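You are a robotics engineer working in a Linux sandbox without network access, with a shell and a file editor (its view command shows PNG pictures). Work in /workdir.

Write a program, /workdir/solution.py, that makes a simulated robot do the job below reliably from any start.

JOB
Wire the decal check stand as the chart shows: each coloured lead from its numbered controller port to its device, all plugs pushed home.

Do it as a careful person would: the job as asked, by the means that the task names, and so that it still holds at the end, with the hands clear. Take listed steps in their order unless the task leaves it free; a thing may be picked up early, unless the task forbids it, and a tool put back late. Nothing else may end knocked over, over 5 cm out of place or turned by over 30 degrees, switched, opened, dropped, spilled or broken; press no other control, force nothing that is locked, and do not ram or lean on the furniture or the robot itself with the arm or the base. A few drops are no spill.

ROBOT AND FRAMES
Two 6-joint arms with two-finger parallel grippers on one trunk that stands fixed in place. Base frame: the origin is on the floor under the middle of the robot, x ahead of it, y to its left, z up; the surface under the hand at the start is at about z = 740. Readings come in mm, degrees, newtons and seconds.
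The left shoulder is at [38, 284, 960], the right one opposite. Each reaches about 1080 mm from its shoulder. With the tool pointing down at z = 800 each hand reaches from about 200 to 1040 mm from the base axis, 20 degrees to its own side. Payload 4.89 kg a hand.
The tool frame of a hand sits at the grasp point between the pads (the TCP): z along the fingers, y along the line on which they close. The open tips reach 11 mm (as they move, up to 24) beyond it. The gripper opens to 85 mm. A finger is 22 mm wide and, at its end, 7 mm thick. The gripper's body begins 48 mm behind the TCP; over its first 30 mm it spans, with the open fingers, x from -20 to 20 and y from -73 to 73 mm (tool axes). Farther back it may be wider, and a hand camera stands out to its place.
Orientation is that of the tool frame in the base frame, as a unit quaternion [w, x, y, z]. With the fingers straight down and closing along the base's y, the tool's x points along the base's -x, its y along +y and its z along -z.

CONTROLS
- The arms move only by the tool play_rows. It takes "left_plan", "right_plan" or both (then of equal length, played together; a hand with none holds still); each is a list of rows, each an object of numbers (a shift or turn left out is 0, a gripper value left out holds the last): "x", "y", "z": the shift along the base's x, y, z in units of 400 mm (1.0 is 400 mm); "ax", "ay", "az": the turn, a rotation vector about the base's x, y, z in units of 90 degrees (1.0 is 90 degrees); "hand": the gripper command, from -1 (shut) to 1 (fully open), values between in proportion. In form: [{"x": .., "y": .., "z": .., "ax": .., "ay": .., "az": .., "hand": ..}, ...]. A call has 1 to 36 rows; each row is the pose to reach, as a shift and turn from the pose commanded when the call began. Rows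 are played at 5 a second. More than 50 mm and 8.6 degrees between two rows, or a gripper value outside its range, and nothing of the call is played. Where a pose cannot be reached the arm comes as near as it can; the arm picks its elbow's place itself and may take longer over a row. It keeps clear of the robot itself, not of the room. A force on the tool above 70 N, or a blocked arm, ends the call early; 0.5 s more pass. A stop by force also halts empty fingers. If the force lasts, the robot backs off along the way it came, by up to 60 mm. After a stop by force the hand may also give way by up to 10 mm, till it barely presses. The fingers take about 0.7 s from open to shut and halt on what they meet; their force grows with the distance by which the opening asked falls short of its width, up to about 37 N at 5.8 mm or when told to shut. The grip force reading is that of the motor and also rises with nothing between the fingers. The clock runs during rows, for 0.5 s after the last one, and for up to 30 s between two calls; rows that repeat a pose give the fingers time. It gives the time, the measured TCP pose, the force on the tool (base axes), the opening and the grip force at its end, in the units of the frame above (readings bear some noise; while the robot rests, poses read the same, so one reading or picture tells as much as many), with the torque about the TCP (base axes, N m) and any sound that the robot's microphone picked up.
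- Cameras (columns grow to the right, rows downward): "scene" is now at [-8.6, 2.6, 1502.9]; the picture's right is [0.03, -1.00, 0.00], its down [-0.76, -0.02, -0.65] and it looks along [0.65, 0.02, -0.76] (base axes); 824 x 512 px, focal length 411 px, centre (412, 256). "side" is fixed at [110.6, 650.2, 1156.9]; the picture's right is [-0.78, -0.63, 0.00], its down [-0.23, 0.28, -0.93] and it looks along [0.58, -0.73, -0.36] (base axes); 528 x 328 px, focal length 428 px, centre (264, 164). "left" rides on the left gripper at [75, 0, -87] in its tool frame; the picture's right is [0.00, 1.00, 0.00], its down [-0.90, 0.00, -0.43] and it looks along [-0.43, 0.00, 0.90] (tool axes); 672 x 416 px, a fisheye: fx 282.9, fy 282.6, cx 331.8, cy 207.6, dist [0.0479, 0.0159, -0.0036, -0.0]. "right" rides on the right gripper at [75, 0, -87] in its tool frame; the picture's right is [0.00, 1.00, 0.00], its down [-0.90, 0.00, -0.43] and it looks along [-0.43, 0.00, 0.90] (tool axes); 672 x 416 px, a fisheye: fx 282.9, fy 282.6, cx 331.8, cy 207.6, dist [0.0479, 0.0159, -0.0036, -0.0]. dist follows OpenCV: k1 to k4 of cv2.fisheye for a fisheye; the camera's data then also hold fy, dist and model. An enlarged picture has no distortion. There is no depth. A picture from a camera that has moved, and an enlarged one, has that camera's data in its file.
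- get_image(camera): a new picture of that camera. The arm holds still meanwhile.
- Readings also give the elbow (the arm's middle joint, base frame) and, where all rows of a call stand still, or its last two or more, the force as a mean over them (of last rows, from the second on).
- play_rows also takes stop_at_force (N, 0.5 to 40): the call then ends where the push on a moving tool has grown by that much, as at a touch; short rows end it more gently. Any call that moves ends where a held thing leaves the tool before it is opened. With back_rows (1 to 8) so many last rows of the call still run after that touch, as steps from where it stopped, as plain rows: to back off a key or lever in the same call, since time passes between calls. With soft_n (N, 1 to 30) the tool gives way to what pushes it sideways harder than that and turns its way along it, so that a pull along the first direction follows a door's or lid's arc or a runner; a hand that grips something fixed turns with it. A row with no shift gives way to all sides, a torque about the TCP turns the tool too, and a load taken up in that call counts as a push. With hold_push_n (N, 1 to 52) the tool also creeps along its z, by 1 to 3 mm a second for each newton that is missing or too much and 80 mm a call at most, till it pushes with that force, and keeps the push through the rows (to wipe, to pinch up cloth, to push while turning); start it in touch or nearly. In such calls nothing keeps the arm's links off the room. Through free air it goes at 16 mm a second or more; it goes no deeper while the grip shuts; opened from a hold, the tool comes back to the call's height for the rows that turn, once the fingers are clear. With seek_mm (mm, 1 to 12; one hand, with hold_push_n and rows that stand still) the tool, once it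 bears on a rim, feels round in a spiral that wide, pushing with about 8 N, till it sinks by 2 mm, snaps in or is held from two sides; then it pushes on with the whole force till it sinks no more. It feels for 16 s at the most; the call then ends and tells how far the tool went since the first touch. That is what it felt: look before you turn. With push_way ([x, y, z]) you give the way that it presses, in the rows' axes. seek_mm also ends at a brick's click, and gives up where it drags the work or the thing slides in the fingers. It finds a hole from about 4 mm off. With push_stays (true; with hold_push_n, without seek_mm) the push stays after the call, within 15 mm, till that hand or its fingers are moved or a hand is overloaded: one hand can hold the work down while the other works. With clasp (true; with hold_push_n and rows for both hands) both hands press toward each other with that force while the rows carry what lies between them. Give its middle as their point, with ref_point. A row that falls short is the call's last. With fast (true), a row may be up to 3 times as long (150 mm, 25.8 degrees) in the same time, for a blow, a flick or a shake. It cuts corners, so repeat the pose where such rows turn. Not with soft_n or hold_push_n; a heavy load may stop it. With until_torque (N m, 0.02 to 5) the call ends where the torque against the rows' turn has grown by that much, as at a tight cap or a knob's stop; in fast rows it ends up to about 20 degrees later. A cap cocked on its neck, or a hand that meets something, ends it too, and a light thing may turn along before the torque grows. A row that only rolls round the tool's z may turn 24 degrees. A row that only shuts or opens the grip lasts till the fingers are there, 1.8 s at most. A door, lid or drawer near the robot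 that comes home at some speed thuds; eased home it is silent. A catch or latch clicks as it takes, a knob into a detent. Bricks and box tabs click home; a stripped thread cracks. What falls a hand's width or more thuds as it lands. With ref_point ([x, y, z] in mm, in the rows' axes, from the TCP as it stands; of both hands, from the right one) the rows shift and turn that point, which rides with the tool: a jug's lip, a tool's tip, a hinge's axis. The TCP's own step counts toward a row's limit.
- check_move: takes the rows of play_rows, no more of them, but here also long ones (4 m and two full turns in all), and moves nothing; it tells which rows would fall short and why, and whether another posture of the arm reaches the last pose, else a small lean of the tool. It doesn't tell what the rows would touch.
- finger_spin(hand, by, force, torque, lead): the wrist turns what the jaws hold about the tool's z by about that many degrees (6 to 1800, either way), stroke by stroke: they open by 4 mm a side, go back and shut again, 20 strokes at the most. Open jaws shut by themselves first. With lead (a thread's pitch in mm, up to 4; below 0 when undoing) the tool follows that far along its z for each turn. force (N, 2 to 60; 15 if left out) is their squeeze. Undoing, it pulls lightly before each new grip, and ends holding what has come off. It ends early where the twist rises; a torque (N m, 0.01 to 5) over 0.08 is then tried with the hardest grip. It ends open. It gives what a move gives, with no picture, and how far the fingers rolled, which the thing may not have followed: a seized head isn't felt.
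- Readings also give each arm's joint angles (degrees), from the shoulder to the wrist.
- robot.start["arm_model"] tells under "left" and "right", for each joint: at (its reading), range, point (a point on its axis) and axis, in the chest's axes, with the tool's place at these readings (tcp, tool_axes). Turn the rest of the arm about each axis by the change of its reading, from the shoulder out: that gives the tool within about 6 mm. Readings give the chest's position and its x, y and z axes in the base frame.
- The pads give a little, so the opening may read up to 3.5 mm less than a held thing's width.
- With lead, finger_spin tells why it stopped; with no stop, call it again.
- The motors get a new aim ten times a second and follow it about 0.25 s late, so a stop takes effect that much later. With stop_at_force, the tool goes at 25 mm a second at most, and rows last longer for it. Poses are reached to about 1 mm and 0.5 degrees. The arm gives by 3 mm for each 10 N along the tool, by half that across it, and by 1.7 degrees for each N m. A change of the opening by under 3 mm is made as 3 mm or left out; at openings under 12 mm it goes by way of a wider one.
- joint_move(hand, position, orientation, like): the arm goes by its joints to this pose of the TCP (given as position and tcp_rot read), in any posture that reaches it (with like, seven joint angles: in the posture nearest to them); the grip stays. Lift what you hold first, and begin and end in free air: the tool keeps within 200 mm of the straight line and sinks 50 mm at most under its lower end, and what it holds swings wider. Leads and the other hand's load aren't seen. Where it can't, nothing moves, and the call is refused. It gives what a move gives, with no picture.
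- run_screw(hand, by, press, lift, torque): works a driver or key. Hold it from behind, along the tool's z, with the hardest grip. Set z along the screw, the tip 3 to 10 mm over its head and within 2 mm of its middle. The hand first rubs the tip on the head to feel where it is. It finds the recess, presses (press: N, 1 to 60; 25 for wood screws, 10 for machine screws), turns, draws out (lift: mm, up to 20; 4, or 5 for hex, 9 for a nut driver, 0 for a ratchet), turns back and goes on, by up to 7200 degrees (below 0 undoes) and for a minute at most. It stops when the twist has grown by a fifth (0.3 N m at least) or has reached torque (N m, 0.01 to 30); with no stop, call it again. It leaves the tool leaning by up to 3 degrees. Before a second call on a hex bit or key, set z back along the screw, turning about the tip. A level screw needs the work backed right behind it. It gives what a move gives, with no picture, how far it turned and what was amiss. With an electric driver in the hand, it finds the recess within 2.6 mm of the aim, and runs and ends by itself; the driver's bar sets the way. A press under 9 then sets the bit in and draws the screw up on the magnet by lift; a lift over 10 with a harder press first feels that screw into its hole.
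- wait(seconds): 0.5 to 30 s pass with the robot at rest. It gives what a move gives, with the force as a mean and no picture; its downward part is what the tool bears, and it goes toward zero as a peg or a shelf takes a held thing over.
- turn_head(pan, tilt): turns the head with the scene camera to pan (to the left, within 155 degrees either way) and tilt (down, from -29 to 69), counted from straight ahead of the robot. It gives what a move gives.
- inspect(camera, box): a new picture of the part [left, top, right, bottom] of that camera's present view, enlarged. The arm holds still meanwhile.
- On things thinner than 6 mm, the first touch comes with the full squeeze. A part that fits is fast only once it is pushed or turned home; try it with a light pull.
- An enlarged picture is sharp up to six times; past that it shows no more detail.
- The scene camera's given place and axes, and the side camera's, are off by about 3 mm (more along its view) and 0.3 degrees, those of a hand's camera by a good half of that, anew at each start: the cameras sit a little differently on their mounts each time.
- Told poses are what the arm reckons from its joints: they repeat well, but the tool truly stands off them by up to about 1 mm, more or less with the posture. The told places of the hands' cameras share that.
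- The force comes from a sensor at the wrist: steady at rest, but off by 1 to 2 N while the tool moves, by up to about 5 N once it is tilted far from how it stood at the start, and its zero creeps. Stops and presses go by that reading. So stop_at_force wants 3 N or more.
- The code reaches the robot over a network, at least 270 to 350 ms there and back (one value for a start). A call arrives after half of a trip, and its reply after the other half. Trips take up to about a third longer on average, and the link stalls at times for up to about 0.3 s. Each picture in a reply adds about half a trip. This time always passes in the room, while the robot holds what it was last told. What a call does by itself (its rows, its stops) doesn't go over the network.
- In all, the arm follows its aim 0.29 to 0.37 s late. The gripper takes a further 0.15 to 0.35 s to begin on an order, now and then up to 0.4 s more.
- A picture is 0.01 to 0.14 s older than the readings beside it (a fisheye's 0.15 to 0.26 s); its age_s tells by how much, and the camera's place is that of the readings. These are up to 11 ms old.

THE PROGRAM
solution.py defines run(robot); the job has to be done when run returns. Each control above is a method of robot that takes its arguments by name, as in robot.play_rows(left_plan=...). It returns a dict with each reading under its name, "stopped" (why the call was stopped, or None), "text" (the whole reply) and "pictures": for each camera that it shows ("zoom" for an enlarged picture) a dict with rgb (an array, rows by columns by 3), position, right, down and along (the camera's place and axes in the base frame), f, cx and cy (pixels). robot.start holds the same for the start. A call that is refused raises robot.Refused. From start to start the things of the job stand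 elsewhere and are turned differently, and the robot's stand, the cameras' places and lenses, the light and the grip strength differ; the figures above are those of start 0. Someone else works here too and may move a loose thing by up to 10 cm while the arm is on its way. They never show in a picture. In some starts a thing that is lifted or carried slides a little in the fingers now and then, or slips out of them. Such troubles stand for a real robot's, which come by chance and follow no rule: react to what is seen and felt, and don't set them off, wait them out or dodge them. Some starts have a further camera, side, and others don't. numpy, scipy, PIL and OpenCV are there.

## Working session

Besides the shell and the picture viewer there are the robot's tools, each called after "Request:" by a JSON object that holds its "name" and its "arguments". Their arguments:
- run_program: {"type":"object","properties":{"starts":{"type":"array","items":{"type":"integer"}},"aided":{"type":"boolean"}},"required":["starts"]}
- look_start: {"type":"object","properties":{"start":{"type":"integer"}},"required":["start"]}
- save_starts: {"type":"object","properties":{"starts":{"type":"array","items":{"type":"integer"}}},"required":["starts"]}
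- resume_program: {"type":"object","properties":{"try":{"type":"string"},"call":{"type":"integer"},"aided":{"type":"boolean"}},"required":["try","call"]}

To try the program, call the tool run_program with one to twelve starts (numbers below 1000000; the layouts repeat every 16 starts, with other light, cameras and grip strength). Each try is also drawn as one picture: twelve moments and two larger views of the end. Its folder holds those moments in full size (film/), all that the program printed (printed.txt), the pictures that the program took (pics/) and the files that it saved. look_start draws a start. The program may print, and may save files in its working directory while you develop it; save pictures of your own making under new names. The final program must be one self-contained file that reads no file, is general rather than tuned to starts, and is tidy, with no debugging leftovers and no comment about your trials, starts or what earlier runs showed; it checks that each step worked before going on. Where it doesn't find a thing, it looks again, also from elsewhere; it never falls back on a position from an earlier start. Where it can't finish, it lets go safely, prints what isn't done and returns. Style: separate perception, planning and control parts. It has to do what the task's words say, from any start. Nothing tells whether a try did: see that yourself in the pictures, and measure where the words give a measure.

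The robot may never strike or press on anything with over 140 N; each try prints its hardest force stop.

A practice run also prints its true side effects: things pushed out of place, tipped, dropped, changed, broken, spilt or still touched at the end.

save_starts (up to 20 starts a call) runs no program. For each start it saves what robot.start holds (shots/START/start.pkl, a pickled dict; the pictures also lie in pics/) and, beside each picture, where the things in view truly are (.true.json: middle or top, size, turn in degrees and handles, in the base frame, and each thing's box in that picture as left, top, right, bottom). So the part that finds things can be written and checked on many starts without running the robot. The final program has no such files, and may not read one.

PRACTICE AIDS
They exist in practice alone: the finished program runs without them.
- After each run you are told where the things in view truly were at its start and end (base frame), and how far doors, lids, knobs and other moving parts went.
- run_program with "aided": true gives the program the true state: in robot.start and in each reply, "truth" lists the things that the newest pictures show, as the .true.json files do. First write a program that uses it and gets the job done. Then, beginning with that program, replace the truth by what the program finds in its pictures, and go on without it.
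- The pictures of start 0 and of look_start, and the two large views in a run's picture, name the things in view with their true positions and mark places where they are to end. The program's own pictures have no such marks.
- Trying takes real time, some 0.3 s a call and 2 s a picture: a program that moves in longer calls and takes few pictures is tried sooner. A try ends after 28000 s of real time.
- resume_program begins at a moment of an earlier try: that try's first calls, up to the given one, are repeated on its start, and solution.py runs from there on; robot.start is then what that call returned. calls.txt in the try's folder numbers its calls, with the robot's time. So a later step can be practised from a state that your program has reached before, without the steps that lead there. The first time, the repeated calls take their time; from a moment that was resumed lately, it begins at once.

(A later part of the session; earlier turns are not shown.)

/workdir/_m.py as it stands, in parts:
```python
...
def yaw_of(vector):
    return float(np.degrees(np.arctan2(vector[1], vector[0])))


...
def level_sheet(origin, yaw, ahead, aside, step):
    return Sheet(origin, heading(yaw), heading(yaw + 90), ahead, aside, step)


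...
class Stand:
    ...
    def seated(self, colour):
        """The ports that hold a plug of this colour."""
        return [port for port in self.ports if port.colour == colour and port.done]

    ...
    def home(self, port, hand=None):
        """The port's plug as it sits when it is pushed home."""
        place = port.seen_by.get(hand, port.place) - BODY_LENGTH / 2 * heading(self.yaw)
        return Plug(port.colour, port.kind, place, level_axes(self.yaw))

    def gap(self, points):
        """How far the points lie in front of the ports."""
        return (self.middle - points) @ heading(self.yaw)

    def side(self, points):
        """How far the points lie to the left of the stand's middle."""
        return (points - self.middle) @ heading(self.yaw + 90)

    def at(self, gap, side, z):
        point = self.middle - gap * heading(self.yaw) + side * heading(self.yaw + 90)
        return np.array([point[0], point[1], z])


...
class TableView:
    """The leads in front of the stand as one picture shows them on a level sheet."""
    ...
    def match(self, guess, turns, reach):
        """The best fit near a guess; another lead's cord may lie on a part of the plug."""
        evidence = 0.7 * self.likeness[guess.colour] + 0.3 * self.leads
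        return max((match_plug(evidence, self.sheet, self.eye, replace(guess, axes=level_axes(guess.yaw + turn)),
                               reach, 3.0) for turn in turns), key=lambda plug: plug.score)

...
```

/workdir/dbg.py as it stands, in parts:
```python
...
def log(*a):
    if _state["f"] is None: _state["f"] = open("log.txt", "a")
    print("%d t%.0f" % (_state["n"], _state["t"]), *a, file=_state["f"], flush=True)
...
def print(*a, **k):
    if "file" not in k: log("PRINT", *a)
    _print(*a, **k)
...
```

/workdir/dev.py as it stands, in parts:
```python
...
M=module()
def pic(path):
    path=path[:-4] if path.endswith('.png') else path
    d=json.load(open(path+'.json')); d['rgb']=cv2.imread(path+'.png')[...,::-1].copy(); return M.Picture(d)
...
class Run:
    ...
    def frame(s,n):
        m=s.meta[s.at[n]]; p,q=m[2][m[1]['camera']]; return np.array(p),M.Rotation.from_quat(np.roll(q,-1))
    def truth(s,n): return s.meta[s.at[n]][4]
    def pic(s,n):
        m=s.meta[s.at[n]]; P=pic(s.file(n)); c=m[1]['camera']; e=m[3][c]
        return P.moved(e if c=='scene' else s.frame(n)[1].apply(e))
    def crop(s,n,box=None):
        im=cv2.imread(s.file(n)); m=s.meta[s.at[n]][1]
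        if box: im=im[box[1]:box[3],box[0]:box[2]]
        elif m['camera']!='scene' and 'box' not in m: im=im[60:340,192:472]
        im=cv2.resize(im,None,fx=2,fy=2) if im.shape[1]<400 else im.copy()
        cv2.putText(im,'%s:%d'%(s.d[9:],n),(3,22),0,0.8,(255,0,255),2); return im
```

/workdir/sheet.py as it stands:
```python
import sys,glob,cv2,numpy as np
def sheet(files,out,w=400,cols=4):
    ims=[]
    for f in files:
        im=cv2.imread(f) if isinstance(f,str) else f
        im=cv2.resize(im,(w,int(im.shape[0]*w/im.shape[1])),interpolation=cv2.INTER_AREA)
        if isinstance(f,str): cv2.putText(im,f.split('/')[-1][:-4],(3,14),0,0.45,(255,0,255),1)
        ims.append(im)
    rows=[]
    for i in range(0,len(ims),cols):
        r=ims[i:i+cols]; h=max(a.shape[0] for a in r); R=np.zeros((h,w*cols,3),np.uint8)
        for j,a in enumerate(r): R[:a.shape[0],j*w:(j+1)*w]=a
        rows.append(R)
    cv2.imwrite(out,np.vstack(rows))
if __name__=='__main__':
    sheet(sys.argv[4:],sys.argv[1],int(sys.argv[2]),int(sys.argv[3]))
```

View /workdir/v/a.png

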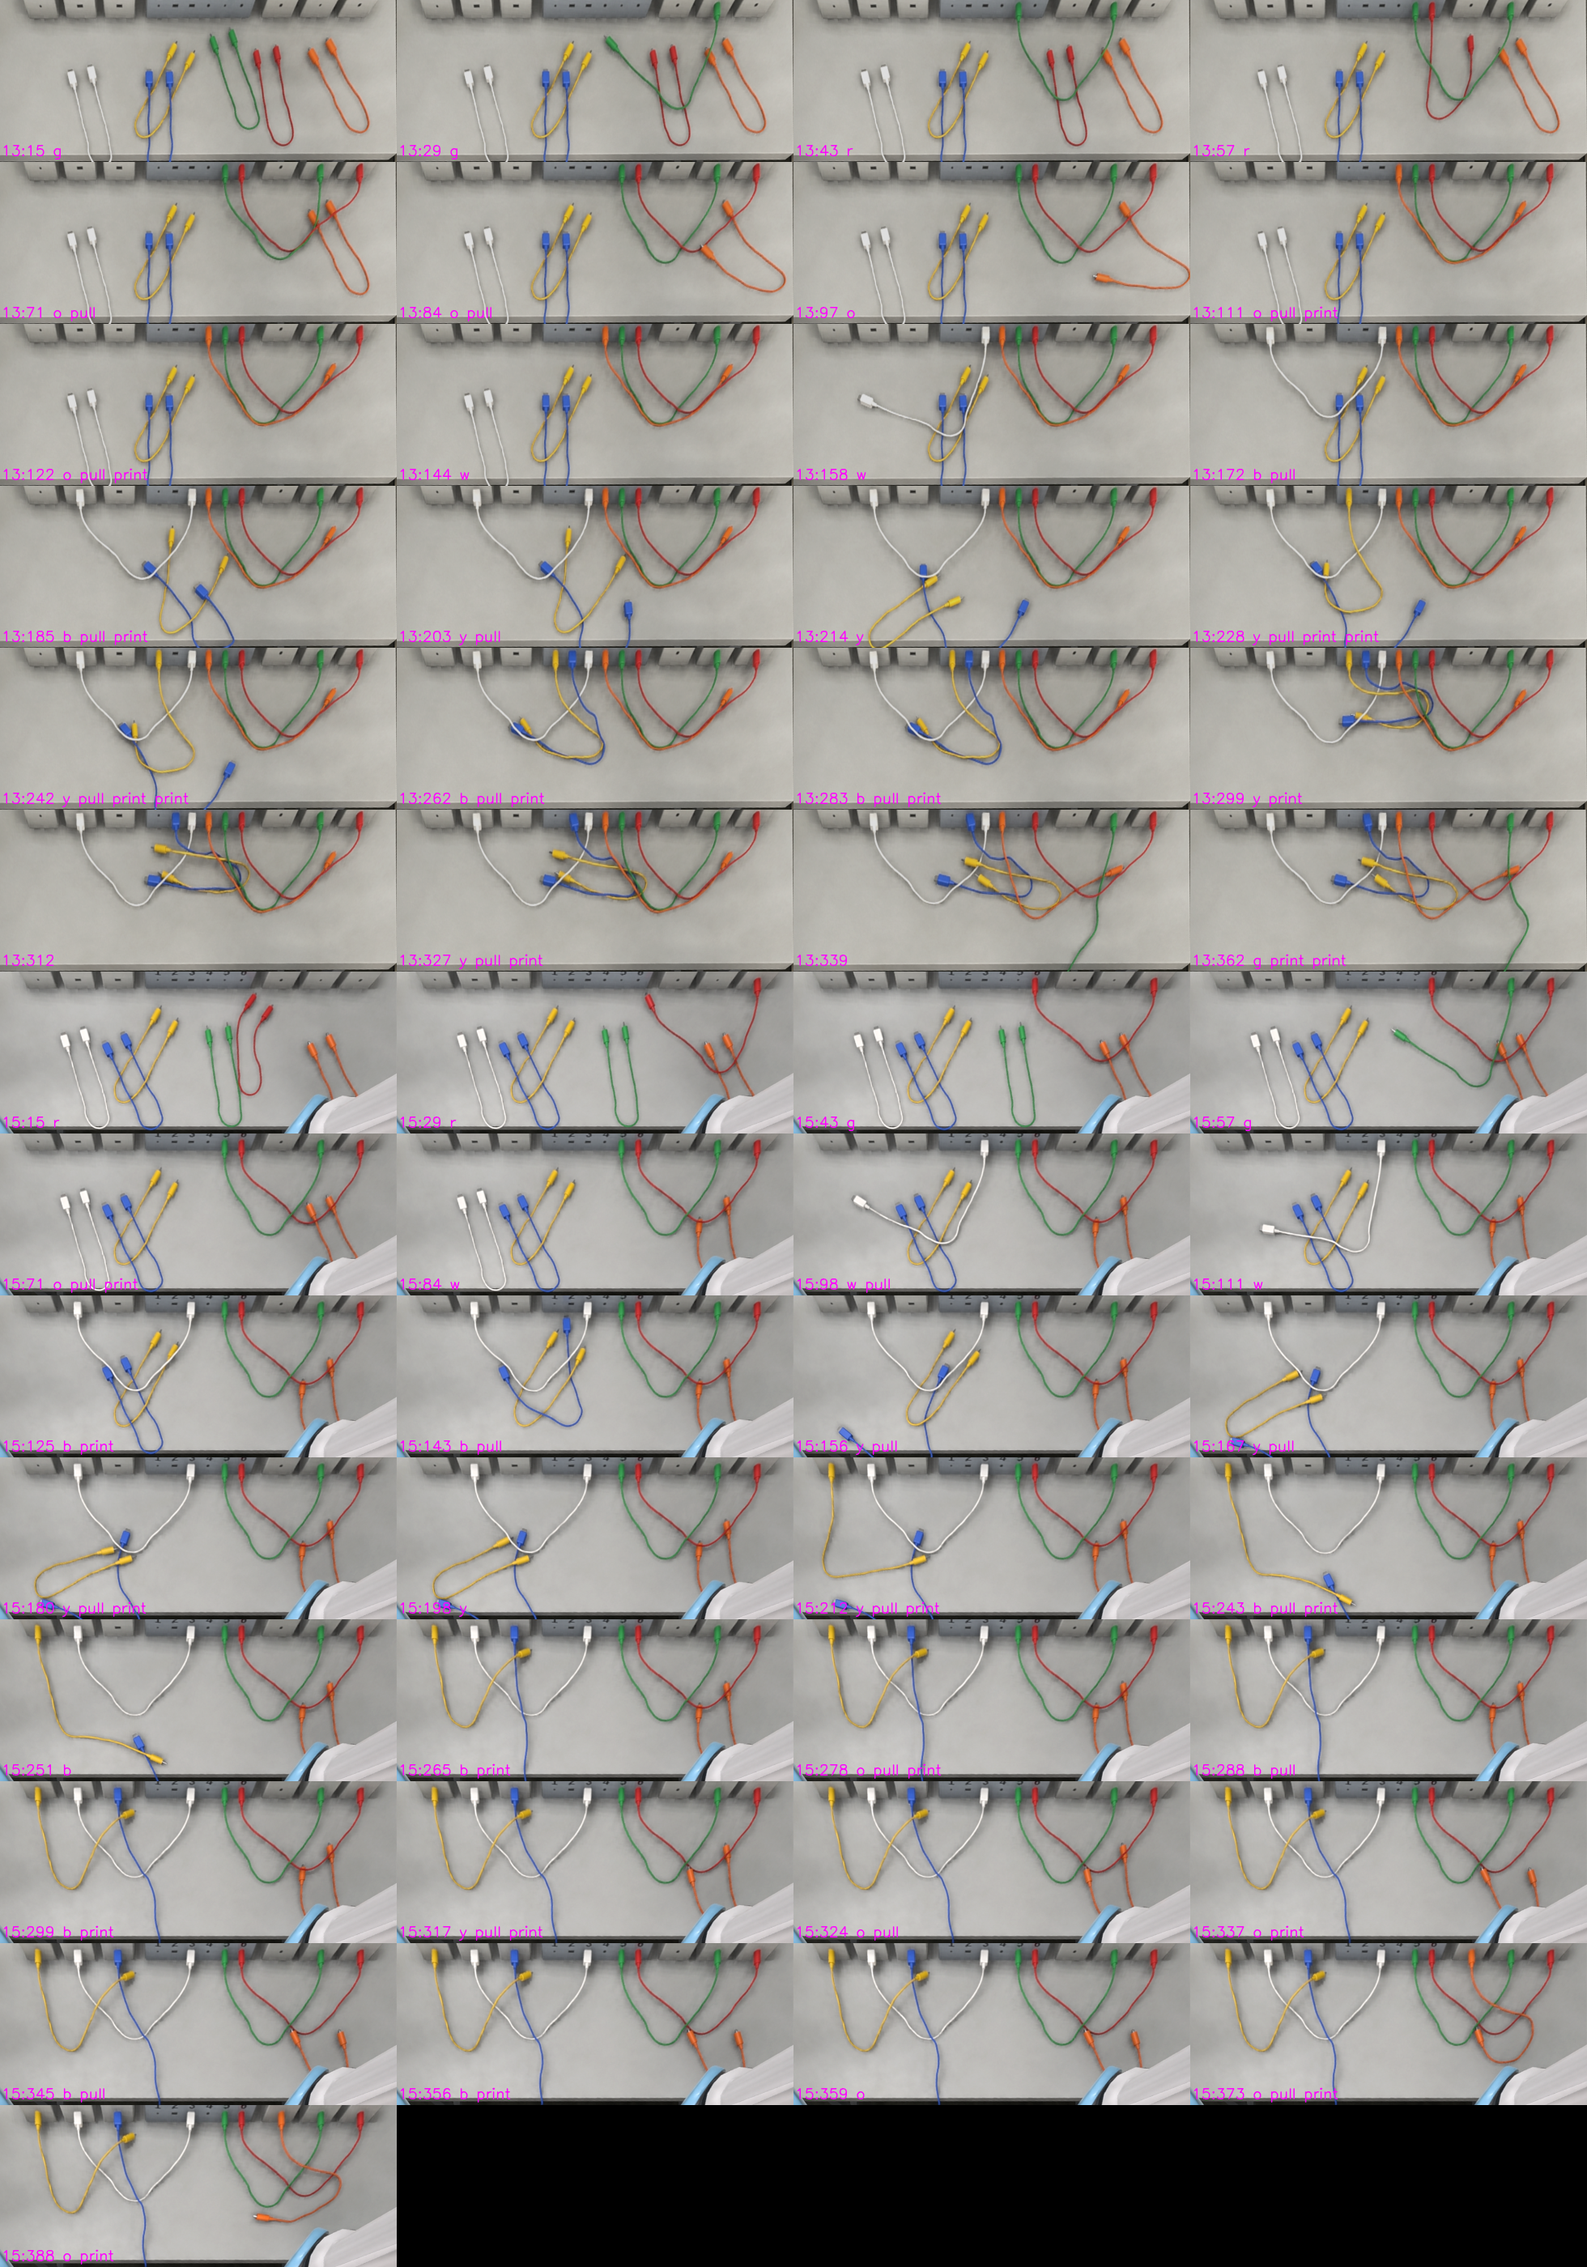

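```bash
cd /workdir; cat > t10.py <<'E'
from t8 import *
import pickle
im=np.full((600,1900,3),255,np.uint8)
col=dict(red=(0,0,220),orange=(0,140,255),yellow=(0,200,220),green=(0,160,0),blue=(220,60,0),white=(120,120,120))
for d in ['007_start0','007_start13','007_start15','007_start2','008_start0','008_start12','008_start13','008_start15','008_start2','008_start5']:
    r=Run(d); st=r.stand; seen=set()
    ns=[m[0] for m in r.meta if m[1]['camera']=='scene' and m[0]>13]
    for n in ns[2::2]:
        P=r.pic(n)
        row=M.TableView(P,M.level_sheet(st.middle,st.yaw,(-90,40),(-460,460),1.0),st,-99)
        for p in st.ports: p.done=row.match(st.home(p),(0,),(8,4)).score>0.25
        new=[c for c in M.COLOURS if len(st.seated(c))==2 and c not in seen]
        if not new: continue
        v=M.TableView(P,M.level_sheet(st.at(0,0,747),st.yaw,(-360,10),(-560,560),1.0),st)
        for c in new:
            seen.add(c)
            for p in st.seated(c):
                cord=v.cord(st.home(p),215)
                s=np.arange(len(cord))*4; z=742+np.clip(1-s/130,0,1)*28
                pts=v.eye+(cord-v.eye)*((z-v.eye[2])/(cord[:,2]-v.eye[2]))[:,None]
                q=np.c_[950-2*st.side(pts),2*st.gap(pts)].astype(np.int32)
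                cv2.polylines(im,[q],False,col[c],1,cv2.LINE_AA)
    print(d,st.middle,round(st.yaw,1),seen)
for g in range(0,300,50): cv2.line(im,(0,2*g),(1900,2*g),(220,220,220),1)
for s in range(-400,401,100): cv2.line(im,(950-2*s,0),(950-2*s,600),(220,220,220),1)
cv2.imwrite('v/a.png',im)
E
python3 t10.py
```

```text
007_start0 [785.05 -70.15 769.32] 0.0 {'green'}
007_start13 [ 835.4  -170.25  768.71] 0.0 {'yellow', 'green', 'white', 'red', 'orange'}
007_start15 [ 584.86 -119.5   769.51] -0.0 {'red'}
007_start2 [ 885.48 -170.57  769.26] -0.1 {'white', 'green', 'yellow', 'red', 'blue'}
008_start0 [784.69 -70.21 769.93] 0.0 {'white', 'green', 'red', 'blue', 'orange'}
008_start12 [785.18  29.76 770.25] -0.1 {'white', 'green', 'yellow', 'red', 'blue'}
008_start13 [ 834.6  -170.32  769.38] 0.0 {'white', 'green', 'red'}
008_start15 [ 584.6  -119.15  770.22] -0.0 {'white', 'red', 'green'}
008_start2 [ 885.41 -170.62  769.92] -0.1 {'white', 'green', 'red', 'blue', 'orange'}
008_start5 [885.1  -70.4  769.91] 0.0 {'white', 'green', 'red', 'blue', 'orange'}
```

View /workdir/v/a.png

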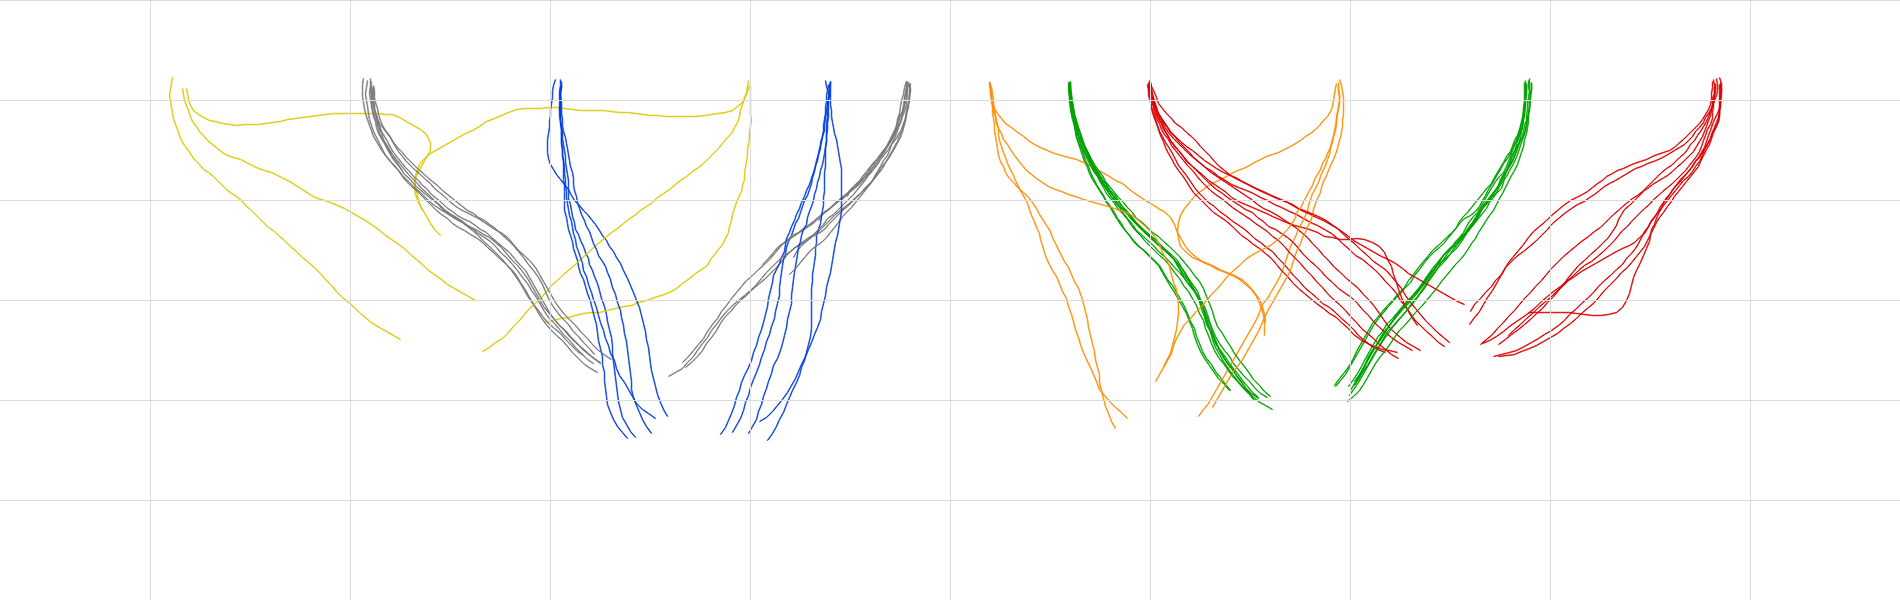

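```bash
cd /workdir; awk '$1>=327 && $1<=340' runs/008_start13/log.txt | cut -c1-260; ls runs/008_start13/film; awk '$1>=134 && $1<=141' runs/008_start15/log.txt | cut -c1-330
```

```text
327 t907 STEP yellow controller port 1 [763.6 -80.5 747. ] 75 0.73 3.8
327 t907 PULL [ 714.8 -280.2  747. ] -115 [-163.8 -114.7    0. ] 16.1
328 t912   . 12 ([714.2, -281.8, 850.1], [-0.3, -0.3, 0.0], 85.2)
329 t912 pinch [-14.5 -16.1  22.8] 30 2.7
330 t916   . 11 ([700.8, -296.7, 799.8], [-0.3, 0.1, 0.6], 15.2)
331 t919   . 11 ([701.0, -296.5, 764.2], [0.1, 0.0, 0.7], 15.2)
331 t919 down [-0.7  0.3  0.6]
332 t921   . 4 ([701.0, -296.4, 764.3], [0.1, 0.1, 0.8], 3.6)
332 t921 width 3.6
333 t926   . 13 ([631.4, -345.7, 776.6], [2.9, 1.9, 0.4], 3.6) stopped in row 7 (right hand): the force on the tool changed by as much as was asked; the commanded pose now lies on the row's line, as far along as t
333 t926 pulled [-94.9 -65.3   0.2] 3.6
334 t928   . 4 ([631.5, -345.4, 768.1], [3.9, 1.5, 0.6], 3.6)
335 t931   . 4 ([632.2, -345.8, 769.0], [3.1, 0.2, 0.8], 13.6)
336 t933   . 5 ([629.9, -345.5, 812.4], [9.2, 1.0, -1.8], 13.6)
337 t934   . 11 ([639.4, -348.2, 915.7], [-0.3, -0.3, -0.8], 13.2) heard: pop, thud stops so far: 1, the hardest at 106 N stopped in row 5 (right hand): the force on the tool passed its limit at 106 N (the readings are from after the stop); the commanded pose 
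337 t934 PRINT Trying again: stopped in row 5 (right hand): the force on the tool passed its limit at 106 N (the readings are from after the stop); the commanded pose is now the measured one.
338 t937   . 10 ([520.1, -579.4, 1120.8], [-0.2, 0.3, 0.3], 13.6) stops so far: 1, the hardest at 106 N
340 t942   . 14 ([792.9, -229.0, 879.3], [-0.2, -0.5, 0.5], 84.8) stops so far: 1, the hardest at 106 N
00_0s.png
01_31s.png
02_82s.png
03_114s.png
04_174s.png
05_218s.png
06_316s.png
07_405s.png
08_567s.png
09_709s.png
10_937s.png
11_1015s.png
134 t387   . 10 ([566.5, -59.6, 791.4], [-1.3, 0.0, -0.4], 18.0) the right tool went since the first touch: [6.2, 0.2, 2.9] stopped in row 10 (right hand): it sank and bears again, or is held from two sides; the commanded pose is now the measured one
135 t387 held [ 0.2 -0.5 -0. ] 0.23 -1.0
135 t387 push False -2.4
136 t391   . 10 ([567.5, -59.4, 791.6], [-27.5, -3.8, 8.1], 18.0)
137 t391 held [0. 0. 0.] 0.22 -1.0
137 t391 push False -1.8
138 t394   . 6 ([558.1, -60.1, 787.6], [0.6, -0.2, -0.7], 18.0)
139 t396   . 4 ([543.8, -60.1, 787.7], [0.6, -0.4, 0.0], 18.0)
139 t396 PRINT Trying again: the right hand fell short of its goal.
140 t398   . 4 ([543.7, -60.1, 787.7], [0.3, -0.2, 0.2], 28.1)
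141 t400   . 5 ([539.1, -60.0, 833.3], [0.7, -0.1, -0.4], 28.1)
```

```bash
cd /workdir; awk '$1>=125 && $1<=134' runs/008_start15/log.txt | cut -c1-250; grep -h -B4 -A4 "push False" runs/00[78]*/log.txt | grep -E "push|since" | cut -c1-140 | head -40
```

```text
125 t349 STEP blue controller port 2 [453.5  58.8 747. ] 24 0.76 2.7
126 t356   . 18 ([453.0, 58.1, 855.3], [0.0, 0.0, 0.2], 84.8)
127 t356 close [ 0.  -1.6  0. ] 0 0.83
127 t356 grasp 0 0.0
128 t360   . 7 ([450.2, 55.3, 800.9], [-0.2, -0.5, 0.5], 29.6)
129 t363   . 11 ([450.4, 55.6, 765.1], [0.1, -0.4, 0.4], 29.6)
129 t363 down [-0.7 -0.2  0.4]
130 t365   . 4 ([450.4, 55.5, 765.2], [0.3, -0.7, 0.9], 18.0)
130 t365 width 18.0
131 t376   . 14 ([550.4, -59.6, 788.0], [0.0, 0.2, 0.0], 18.0)
132 t376 held [-1.   0.3  0.1] 0.23 1.0
133 t378   . 2 ([554.6, -60.1, 788.0], [0.1, -0.3, -0.2], 18.0)
134 t387   . 10 ([566.5, -59.6, 791.4], [-1.3, 0.0, -0.4], 18.0) the right tool went since the first touch: [6.2, 0.2, 2.9] stopped in row 10 (right hand): it sank and bears again, or is held from two sides; the commanded pose is now the measured one
108 t257   . 8 ([810.0, 25.4, 791.3], [-2.8, -4.0, -10.6], 18.0) the left tool went since the first touch: [3.1, 0.2, 2.1]
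108 t257 push False -4.7
113 t279   . 8 ([807.3, 25.0, 786.5], [-10.8, 3.6, 1.4], 18.0) the left tool went since the first touch: [4.0, -0.2, -9.2]
113 t279 push False -6.8
185 t537   . 10 ([768.3, -89.8, 790.8], [-1.7, -0.2, -0.6], 13.7) the right tool went since the first touch: [7.6, 0.1, 2.1] stopped in row 
186 t537 push False -0.2
308 t873   . 10 ([760.4, 29.9, 790.4], [-0.9, 0.6, 0.7], 13.7) the left tool went since the first touch: [5.7, -0.3, 0.9] stopped in row 10 
309 t873 push False -3.7
311 t877 push True 1.2
134 t387   . 10 ([566.5, -59.6, 791.4], [-1.3, 0.0, -0.4], 18.0) the right tool went since the first touch: [6.2, 0.2, 2.9] stopped in row 1
135 t387 push False -2.4
137 t391 push False -1.8
93 t280   . 10 ([867.7, -109.4, 790.4], [-2.2, 0.0, -0.1], 18.0) the right tool went since the first touch: [8.6, 0.7, 2.4] stopped in row 1
94 t280 push False -1.3
96 t284 push True 0.2
240 t710   . 10 ([864.4, 214.7, 790.0], [-2.8, 0.5, 0.5], 13.6) the left tool went since the first touch: [10.2, 0.3, 2.0] stopped in row 10
241 t710 push False -3.0
243 t713 push True 1.2
```

```bash
cd /workdir; cat > t11.py <<'E'
from dev import *
import re
for d,ns in (('008_start15',(132,135,137)),('008_start2',None),('008_start5',None)):
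    r=Run(d)
    if ns is None:
        ns=[int(l.split()[0]) for l in open(r.d+'/log.txt') if ' held ' in l][:10]
    for n in ns:
        p,R=r.frame(n); z=R.apply([0,0,1]); y=R.apply([0,1,0])
        print(d,n,p,'lean %.1f roll %.1f yaw %.1f'%(np.degrees(np.arcsin(z[0])),np.degrees(np.arcsin(z[1])),M.yaw_of(y)-90))
r=Run('008_start15'); print(r.stand.controller[1].seen_by)
sheet([r.crop(n) for n in (132,135,137)],'v/a.png',500,3)
for t in r.truth(137) or []:
    print({k:v for k,v in t.items() if k!='box'})
E
python3 t11.py | cut -c1-220
```

```text
008_start15 132 [550.4 -59.6 788. ] lean 3.0 roll 0.1 yaw -0.2
008_start15 135 [566.5 -59.6 791.4] lean -6.0 roll 0.2 yaw 0.2
008_start15 137 [567.5 -59.4 791.6] lean -7.5 roll -0.4 yaw 0.1
008_start2 22 [ 844.8 -230.6  788.2] lean 2.9 roll -0.1 yaw -0.3Traceback (most recent call last):
  File "/workdir/t11.py", line 8, in <module>
    p,R=r.frame(n); z=R.apply([0,0,1]); y=R.apply([0,1,0])
        ~~~~~~~^^^
  File "/workdir/dev.py", line 28, in frame
    m=s.meta[s.at[n]]; p,q=m[2][m[1]['camera']]; return np.array(p),M.Rotation.from_quat(np.roll(q,-1))
             ~~~~^^^
KeyError: 24
```

```bash
cd /workdir; cat > t11.py <<'E'
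from dev import *
for d in ('008_start15','008_start2','008_start5','008_start0','008_start12'):
    r=Run(d); out=[]
    for l in open(r.d+'/log.txt'):
        w=l.split(); n=int(w[0])
        if len(w)>2 and w[2]=='STEP': out.append('|'+w[3][0])
        if ' held ' in l and n in r.at and r.meta[r.at[n]][1]['camera']!='scene':
            p,R=r.frame(n); z=R.apply([0,0,1]); out.append('%.0f(%s)'%(np.degrees(np.arcsin(z[0])),w[-1][:-2]))
    print(d,' '.join(out))
r=Run('008_start15'); print(r.stand.controller[1].seen_by)
sheet([r.crop(n) for n in (132,135,137)],'v/a.png',500,3)
for t in r.truth(137) or []:
    print({k:v for k,v in t.items() if k!='box'})
E
python3 t11.py | cut -c1-420;  awk '$1>=20 && $1<=26' runs/008_start2/log.txt | cut -c1-200
```

```text
008_start15 |r 3(-0) -1(-0) |r 3(-1) 0(1) |g 3(-1) 1(-0) |g 3(-1) 1(0) |o |w 3(1) -2(-1) |w |w 3(1) -2(1) |b 3(1) -6(-1) -7(-1) |b |y |y |y |y |y 3(1) -1(-0) |y |y |o |b |b |b 3(8) -10(3) |b |b |y |o |b |b |o |y |o |o |b |b |o 3(-0) -1(-0) |o |o 3(-0) -1(1)
008_start2 |g 3(-1) -0(1) |g 3(-1) 1(-1) |o 3(2) -3(2) |o 3(-0) -1(-0) |r |b 3(-0) -6(0) -6(1) |b 3(-1) -0(0) |r |r |r 3(0) -1(1) |r |w 3(2) -3(0) |w 3(2) -4(-0) |r |y |y |y 3(1) -1(-0) -3(4) |y |y |y |r 3(-2) 0(1) |r 3(1) -2(0) |y |y |y |y |y |y |y |y |y |y |y |y |y |y
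008_start5 |b |r 3(1) -3(-1) |r 3(-0) -2(0) |g 3(0) -0(-1) |g |g 3(-0) -0(-2) |o |o 3(2) -3(0) |o |o 3(-0) -1(1) |w 3(-0) -2(-0) |w |w |w |w 3(-0) -3(-0) |b |b 3(-3) 3(-0) |b 3(2) -2(4) |y |y 3(-1) 1(-1) |y |y |y |y 3(-2) 1(1)
008_start0 |g 3(-1) 0(2) |g 3(0) -0(-0) |w 3(4) -5(-2) |w 3(-1) 0(-0) |r |r 3(-0) -1(-1) |r |r 3(-0) -1(-0) |o |o |o 3(2) -3(-2) |o |o 3(1) -5(2) |y |b 3(-1) 1(-1) |b 3(0) -1(2) |y |y |y |y |y |y |y 3(5) -4(0) -6(3) |y 3(-2) 1(2)
008_start12 |g 3(-2) 1(1) |g 3(0) -1(0) |r 3(-1) 0(1) |r |r 3(-1) -0(1) |o |w 3(-1) -0(0) |w 3(-1) 0(1) |o |b 3(-1) 0(-1) |b |b 3(-2) 1(2) |y |y 3(-1) 0(1) |y 3(-1) 0(2) |o 3(-0) -0(-0) |o |o 3(-1) 0(1)
{'left': array([584.04, -58.97, 770.26]), 'right': array([585.1 , -59.43, 770.17])}
{'name': 'yellow lead', 'centre': [394.0, 16.0, 745.0], 'corners': [[496.0, -3.0, 747.0], [335.0, 74.0, 742.0], [311.0, 42.0, 742.0], [475.0, -66.0, 753.0]], 'top_z': 753.0}
{'name': 'yellow plug', 'centre': [518.0, -16.0, 747.0], 'size': [14.0, 14.0, 55.0], 'yaw': -122.0, 'tilt': 90, 'foot_top_z': [740.0, 754.0]}
{'name': 'yellow plug', 'centre': [499.0, -74.0, 749.0], 'size': [14.0, 14.0, 55.0], 'yaw': -109.0, 'tilt': 82, 'foot_top_z': [737.0, 761.0]}
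{'name': 'white lead', 'centre': [460.0, 34.0, 756.0], 'corners': [[545.0, -98.0, 771.0], [546.0, 170.0, 771.0], [402.0, 60.0, 746.0], [459.0, -53.0, 757.0]], 'top_z': 771.0}
{'name': 'white plug', 'centre': [569.0, 170.0, 770.0], 'size': [18.0, 14.0, 50.0], 'yaw': -89.0, 'tilt': 89, 'foot_top_z': [763.0, 778.0]}
{'name': 'white plug', 'centre': [568.0, -99.0, 770.0], 'size': [18.0, 14.0, 50.0], 'yaw': -93.0, 'tilt': 89, 'foot_top_z': [763.0, 778.0]}
{'name': 'blue lead', 'centre': [396.0, -25.0, 750.0], 'corners': [[543.0, -60.0, 778.0], [410.0, 94.0, 747.0], [321.0, -50.0, 743.0], [359.0, -85.0, 742.0]], 'top_z': 778.0}
{'name': 'blue plug', 'centre': [431.0, 103.0, 747.0], 'size': [18.0, 14.0, 50.0], 'yaw': -66.0, 'tilt': 90, 'foot_top_z': [740.0, 754.0]}
{'name': 'blue plug', 'centre': [566.0, -60.0, 774.0], 'size': [18.0, 14.0, 50.0], 'yaw': -90.0, 'tilt': 80, 'foot_top_z': [762.0, 785.0]}
{'name': 'orange lead', 'centre': [298.0, -438.0, 743.0], 'corners': [[425.0, -451.0, 747.0], [371.0, -375.0, 747.0], [221.0, -435.0, 741.0], [225.0, -484.0, 741.0]], 'top_z': 747.0}
{'name': 'orange plug', 'centre': [394.0, -377.0, 747.0], 'size': [14.0, 14.0, 50.0], 'yaw': -94.0, 'tilt': 90, 'foot_top_z': [739.0, 755.0]}
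{'name': 'orange plug', 'centre': [448.0, -447.0, 747.0], 'size': [14.0, 14.0, 50.0], 'yaw': -80.0, 'tilt': 90, 'foot_top_z': [740.0, 754.0]}
{'name': 'green lead', 'centre': [453.0, -295.0, 756.0], 'corners': [[546.0, -410.0, 770.0], [546.0, -180.0, 770.0], [387.0, -269.0, 742.0], [385.0, -318.0, 748.0]], 'top_z': 770.0}
{'name': 'green plug', 'centre': [571.0, -180.0, 770.0], 'size': [14.0, 14.0, 55.0], 'yaw': -90.0, 'tilt': 89, 'foot_top_z': [762.0, 778.0]}
{'name': 'green plug', 'centre': [571.0, -410.0, 770.0], 'size': [14.0, 14.0, 55.0], 'yaw': -90.0, 'tilt': 90, 'foot_top_z': [763.0, 777.0]}
{'name': 'red lead', 'centre': [465.0, -368.0, 760.0], 'corners': [[546.0, -504.0, 771.0], [546.0, -220.0, 771.0], [507.0, -235.0, 765.0], [444.0, -446.0, 758.0]], 'top_z': 771.0}
20 t40   . 4 ([810.8, -254.6, 765.3], [0.0, -0.2, 0.6], 13.9)
20 t40 width 13.9
21 t46   . 8 ([844.8, -230.6, 788.2], [0.1, 0.3, 0.3], 13.9)
22 t46 held [-0.5  0.   0. ] 0.17 -1.0
23 t48   . 2 ([848.8, -230.0, 788.3], [-0.2, -0.3, 0.0], 13.9)
24 t53   . 10 ([868.0, -229.8, 788.9], [-1.8, -0.4, 0.0], 13.9) the right tool went since the first touch: [11.0, 0.0, 1.1] heard: snap stopped in row 10 (right hand): it sank and bears again, or is h
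25 t53 held [ 0.  -0.3  0. ] 0.16 1.0
25 t53 push True 1.2
26 t56   . 4 ([867.9, -229.8, 788.9], [-0.1, -0.1, 0.1], 23.6)
```

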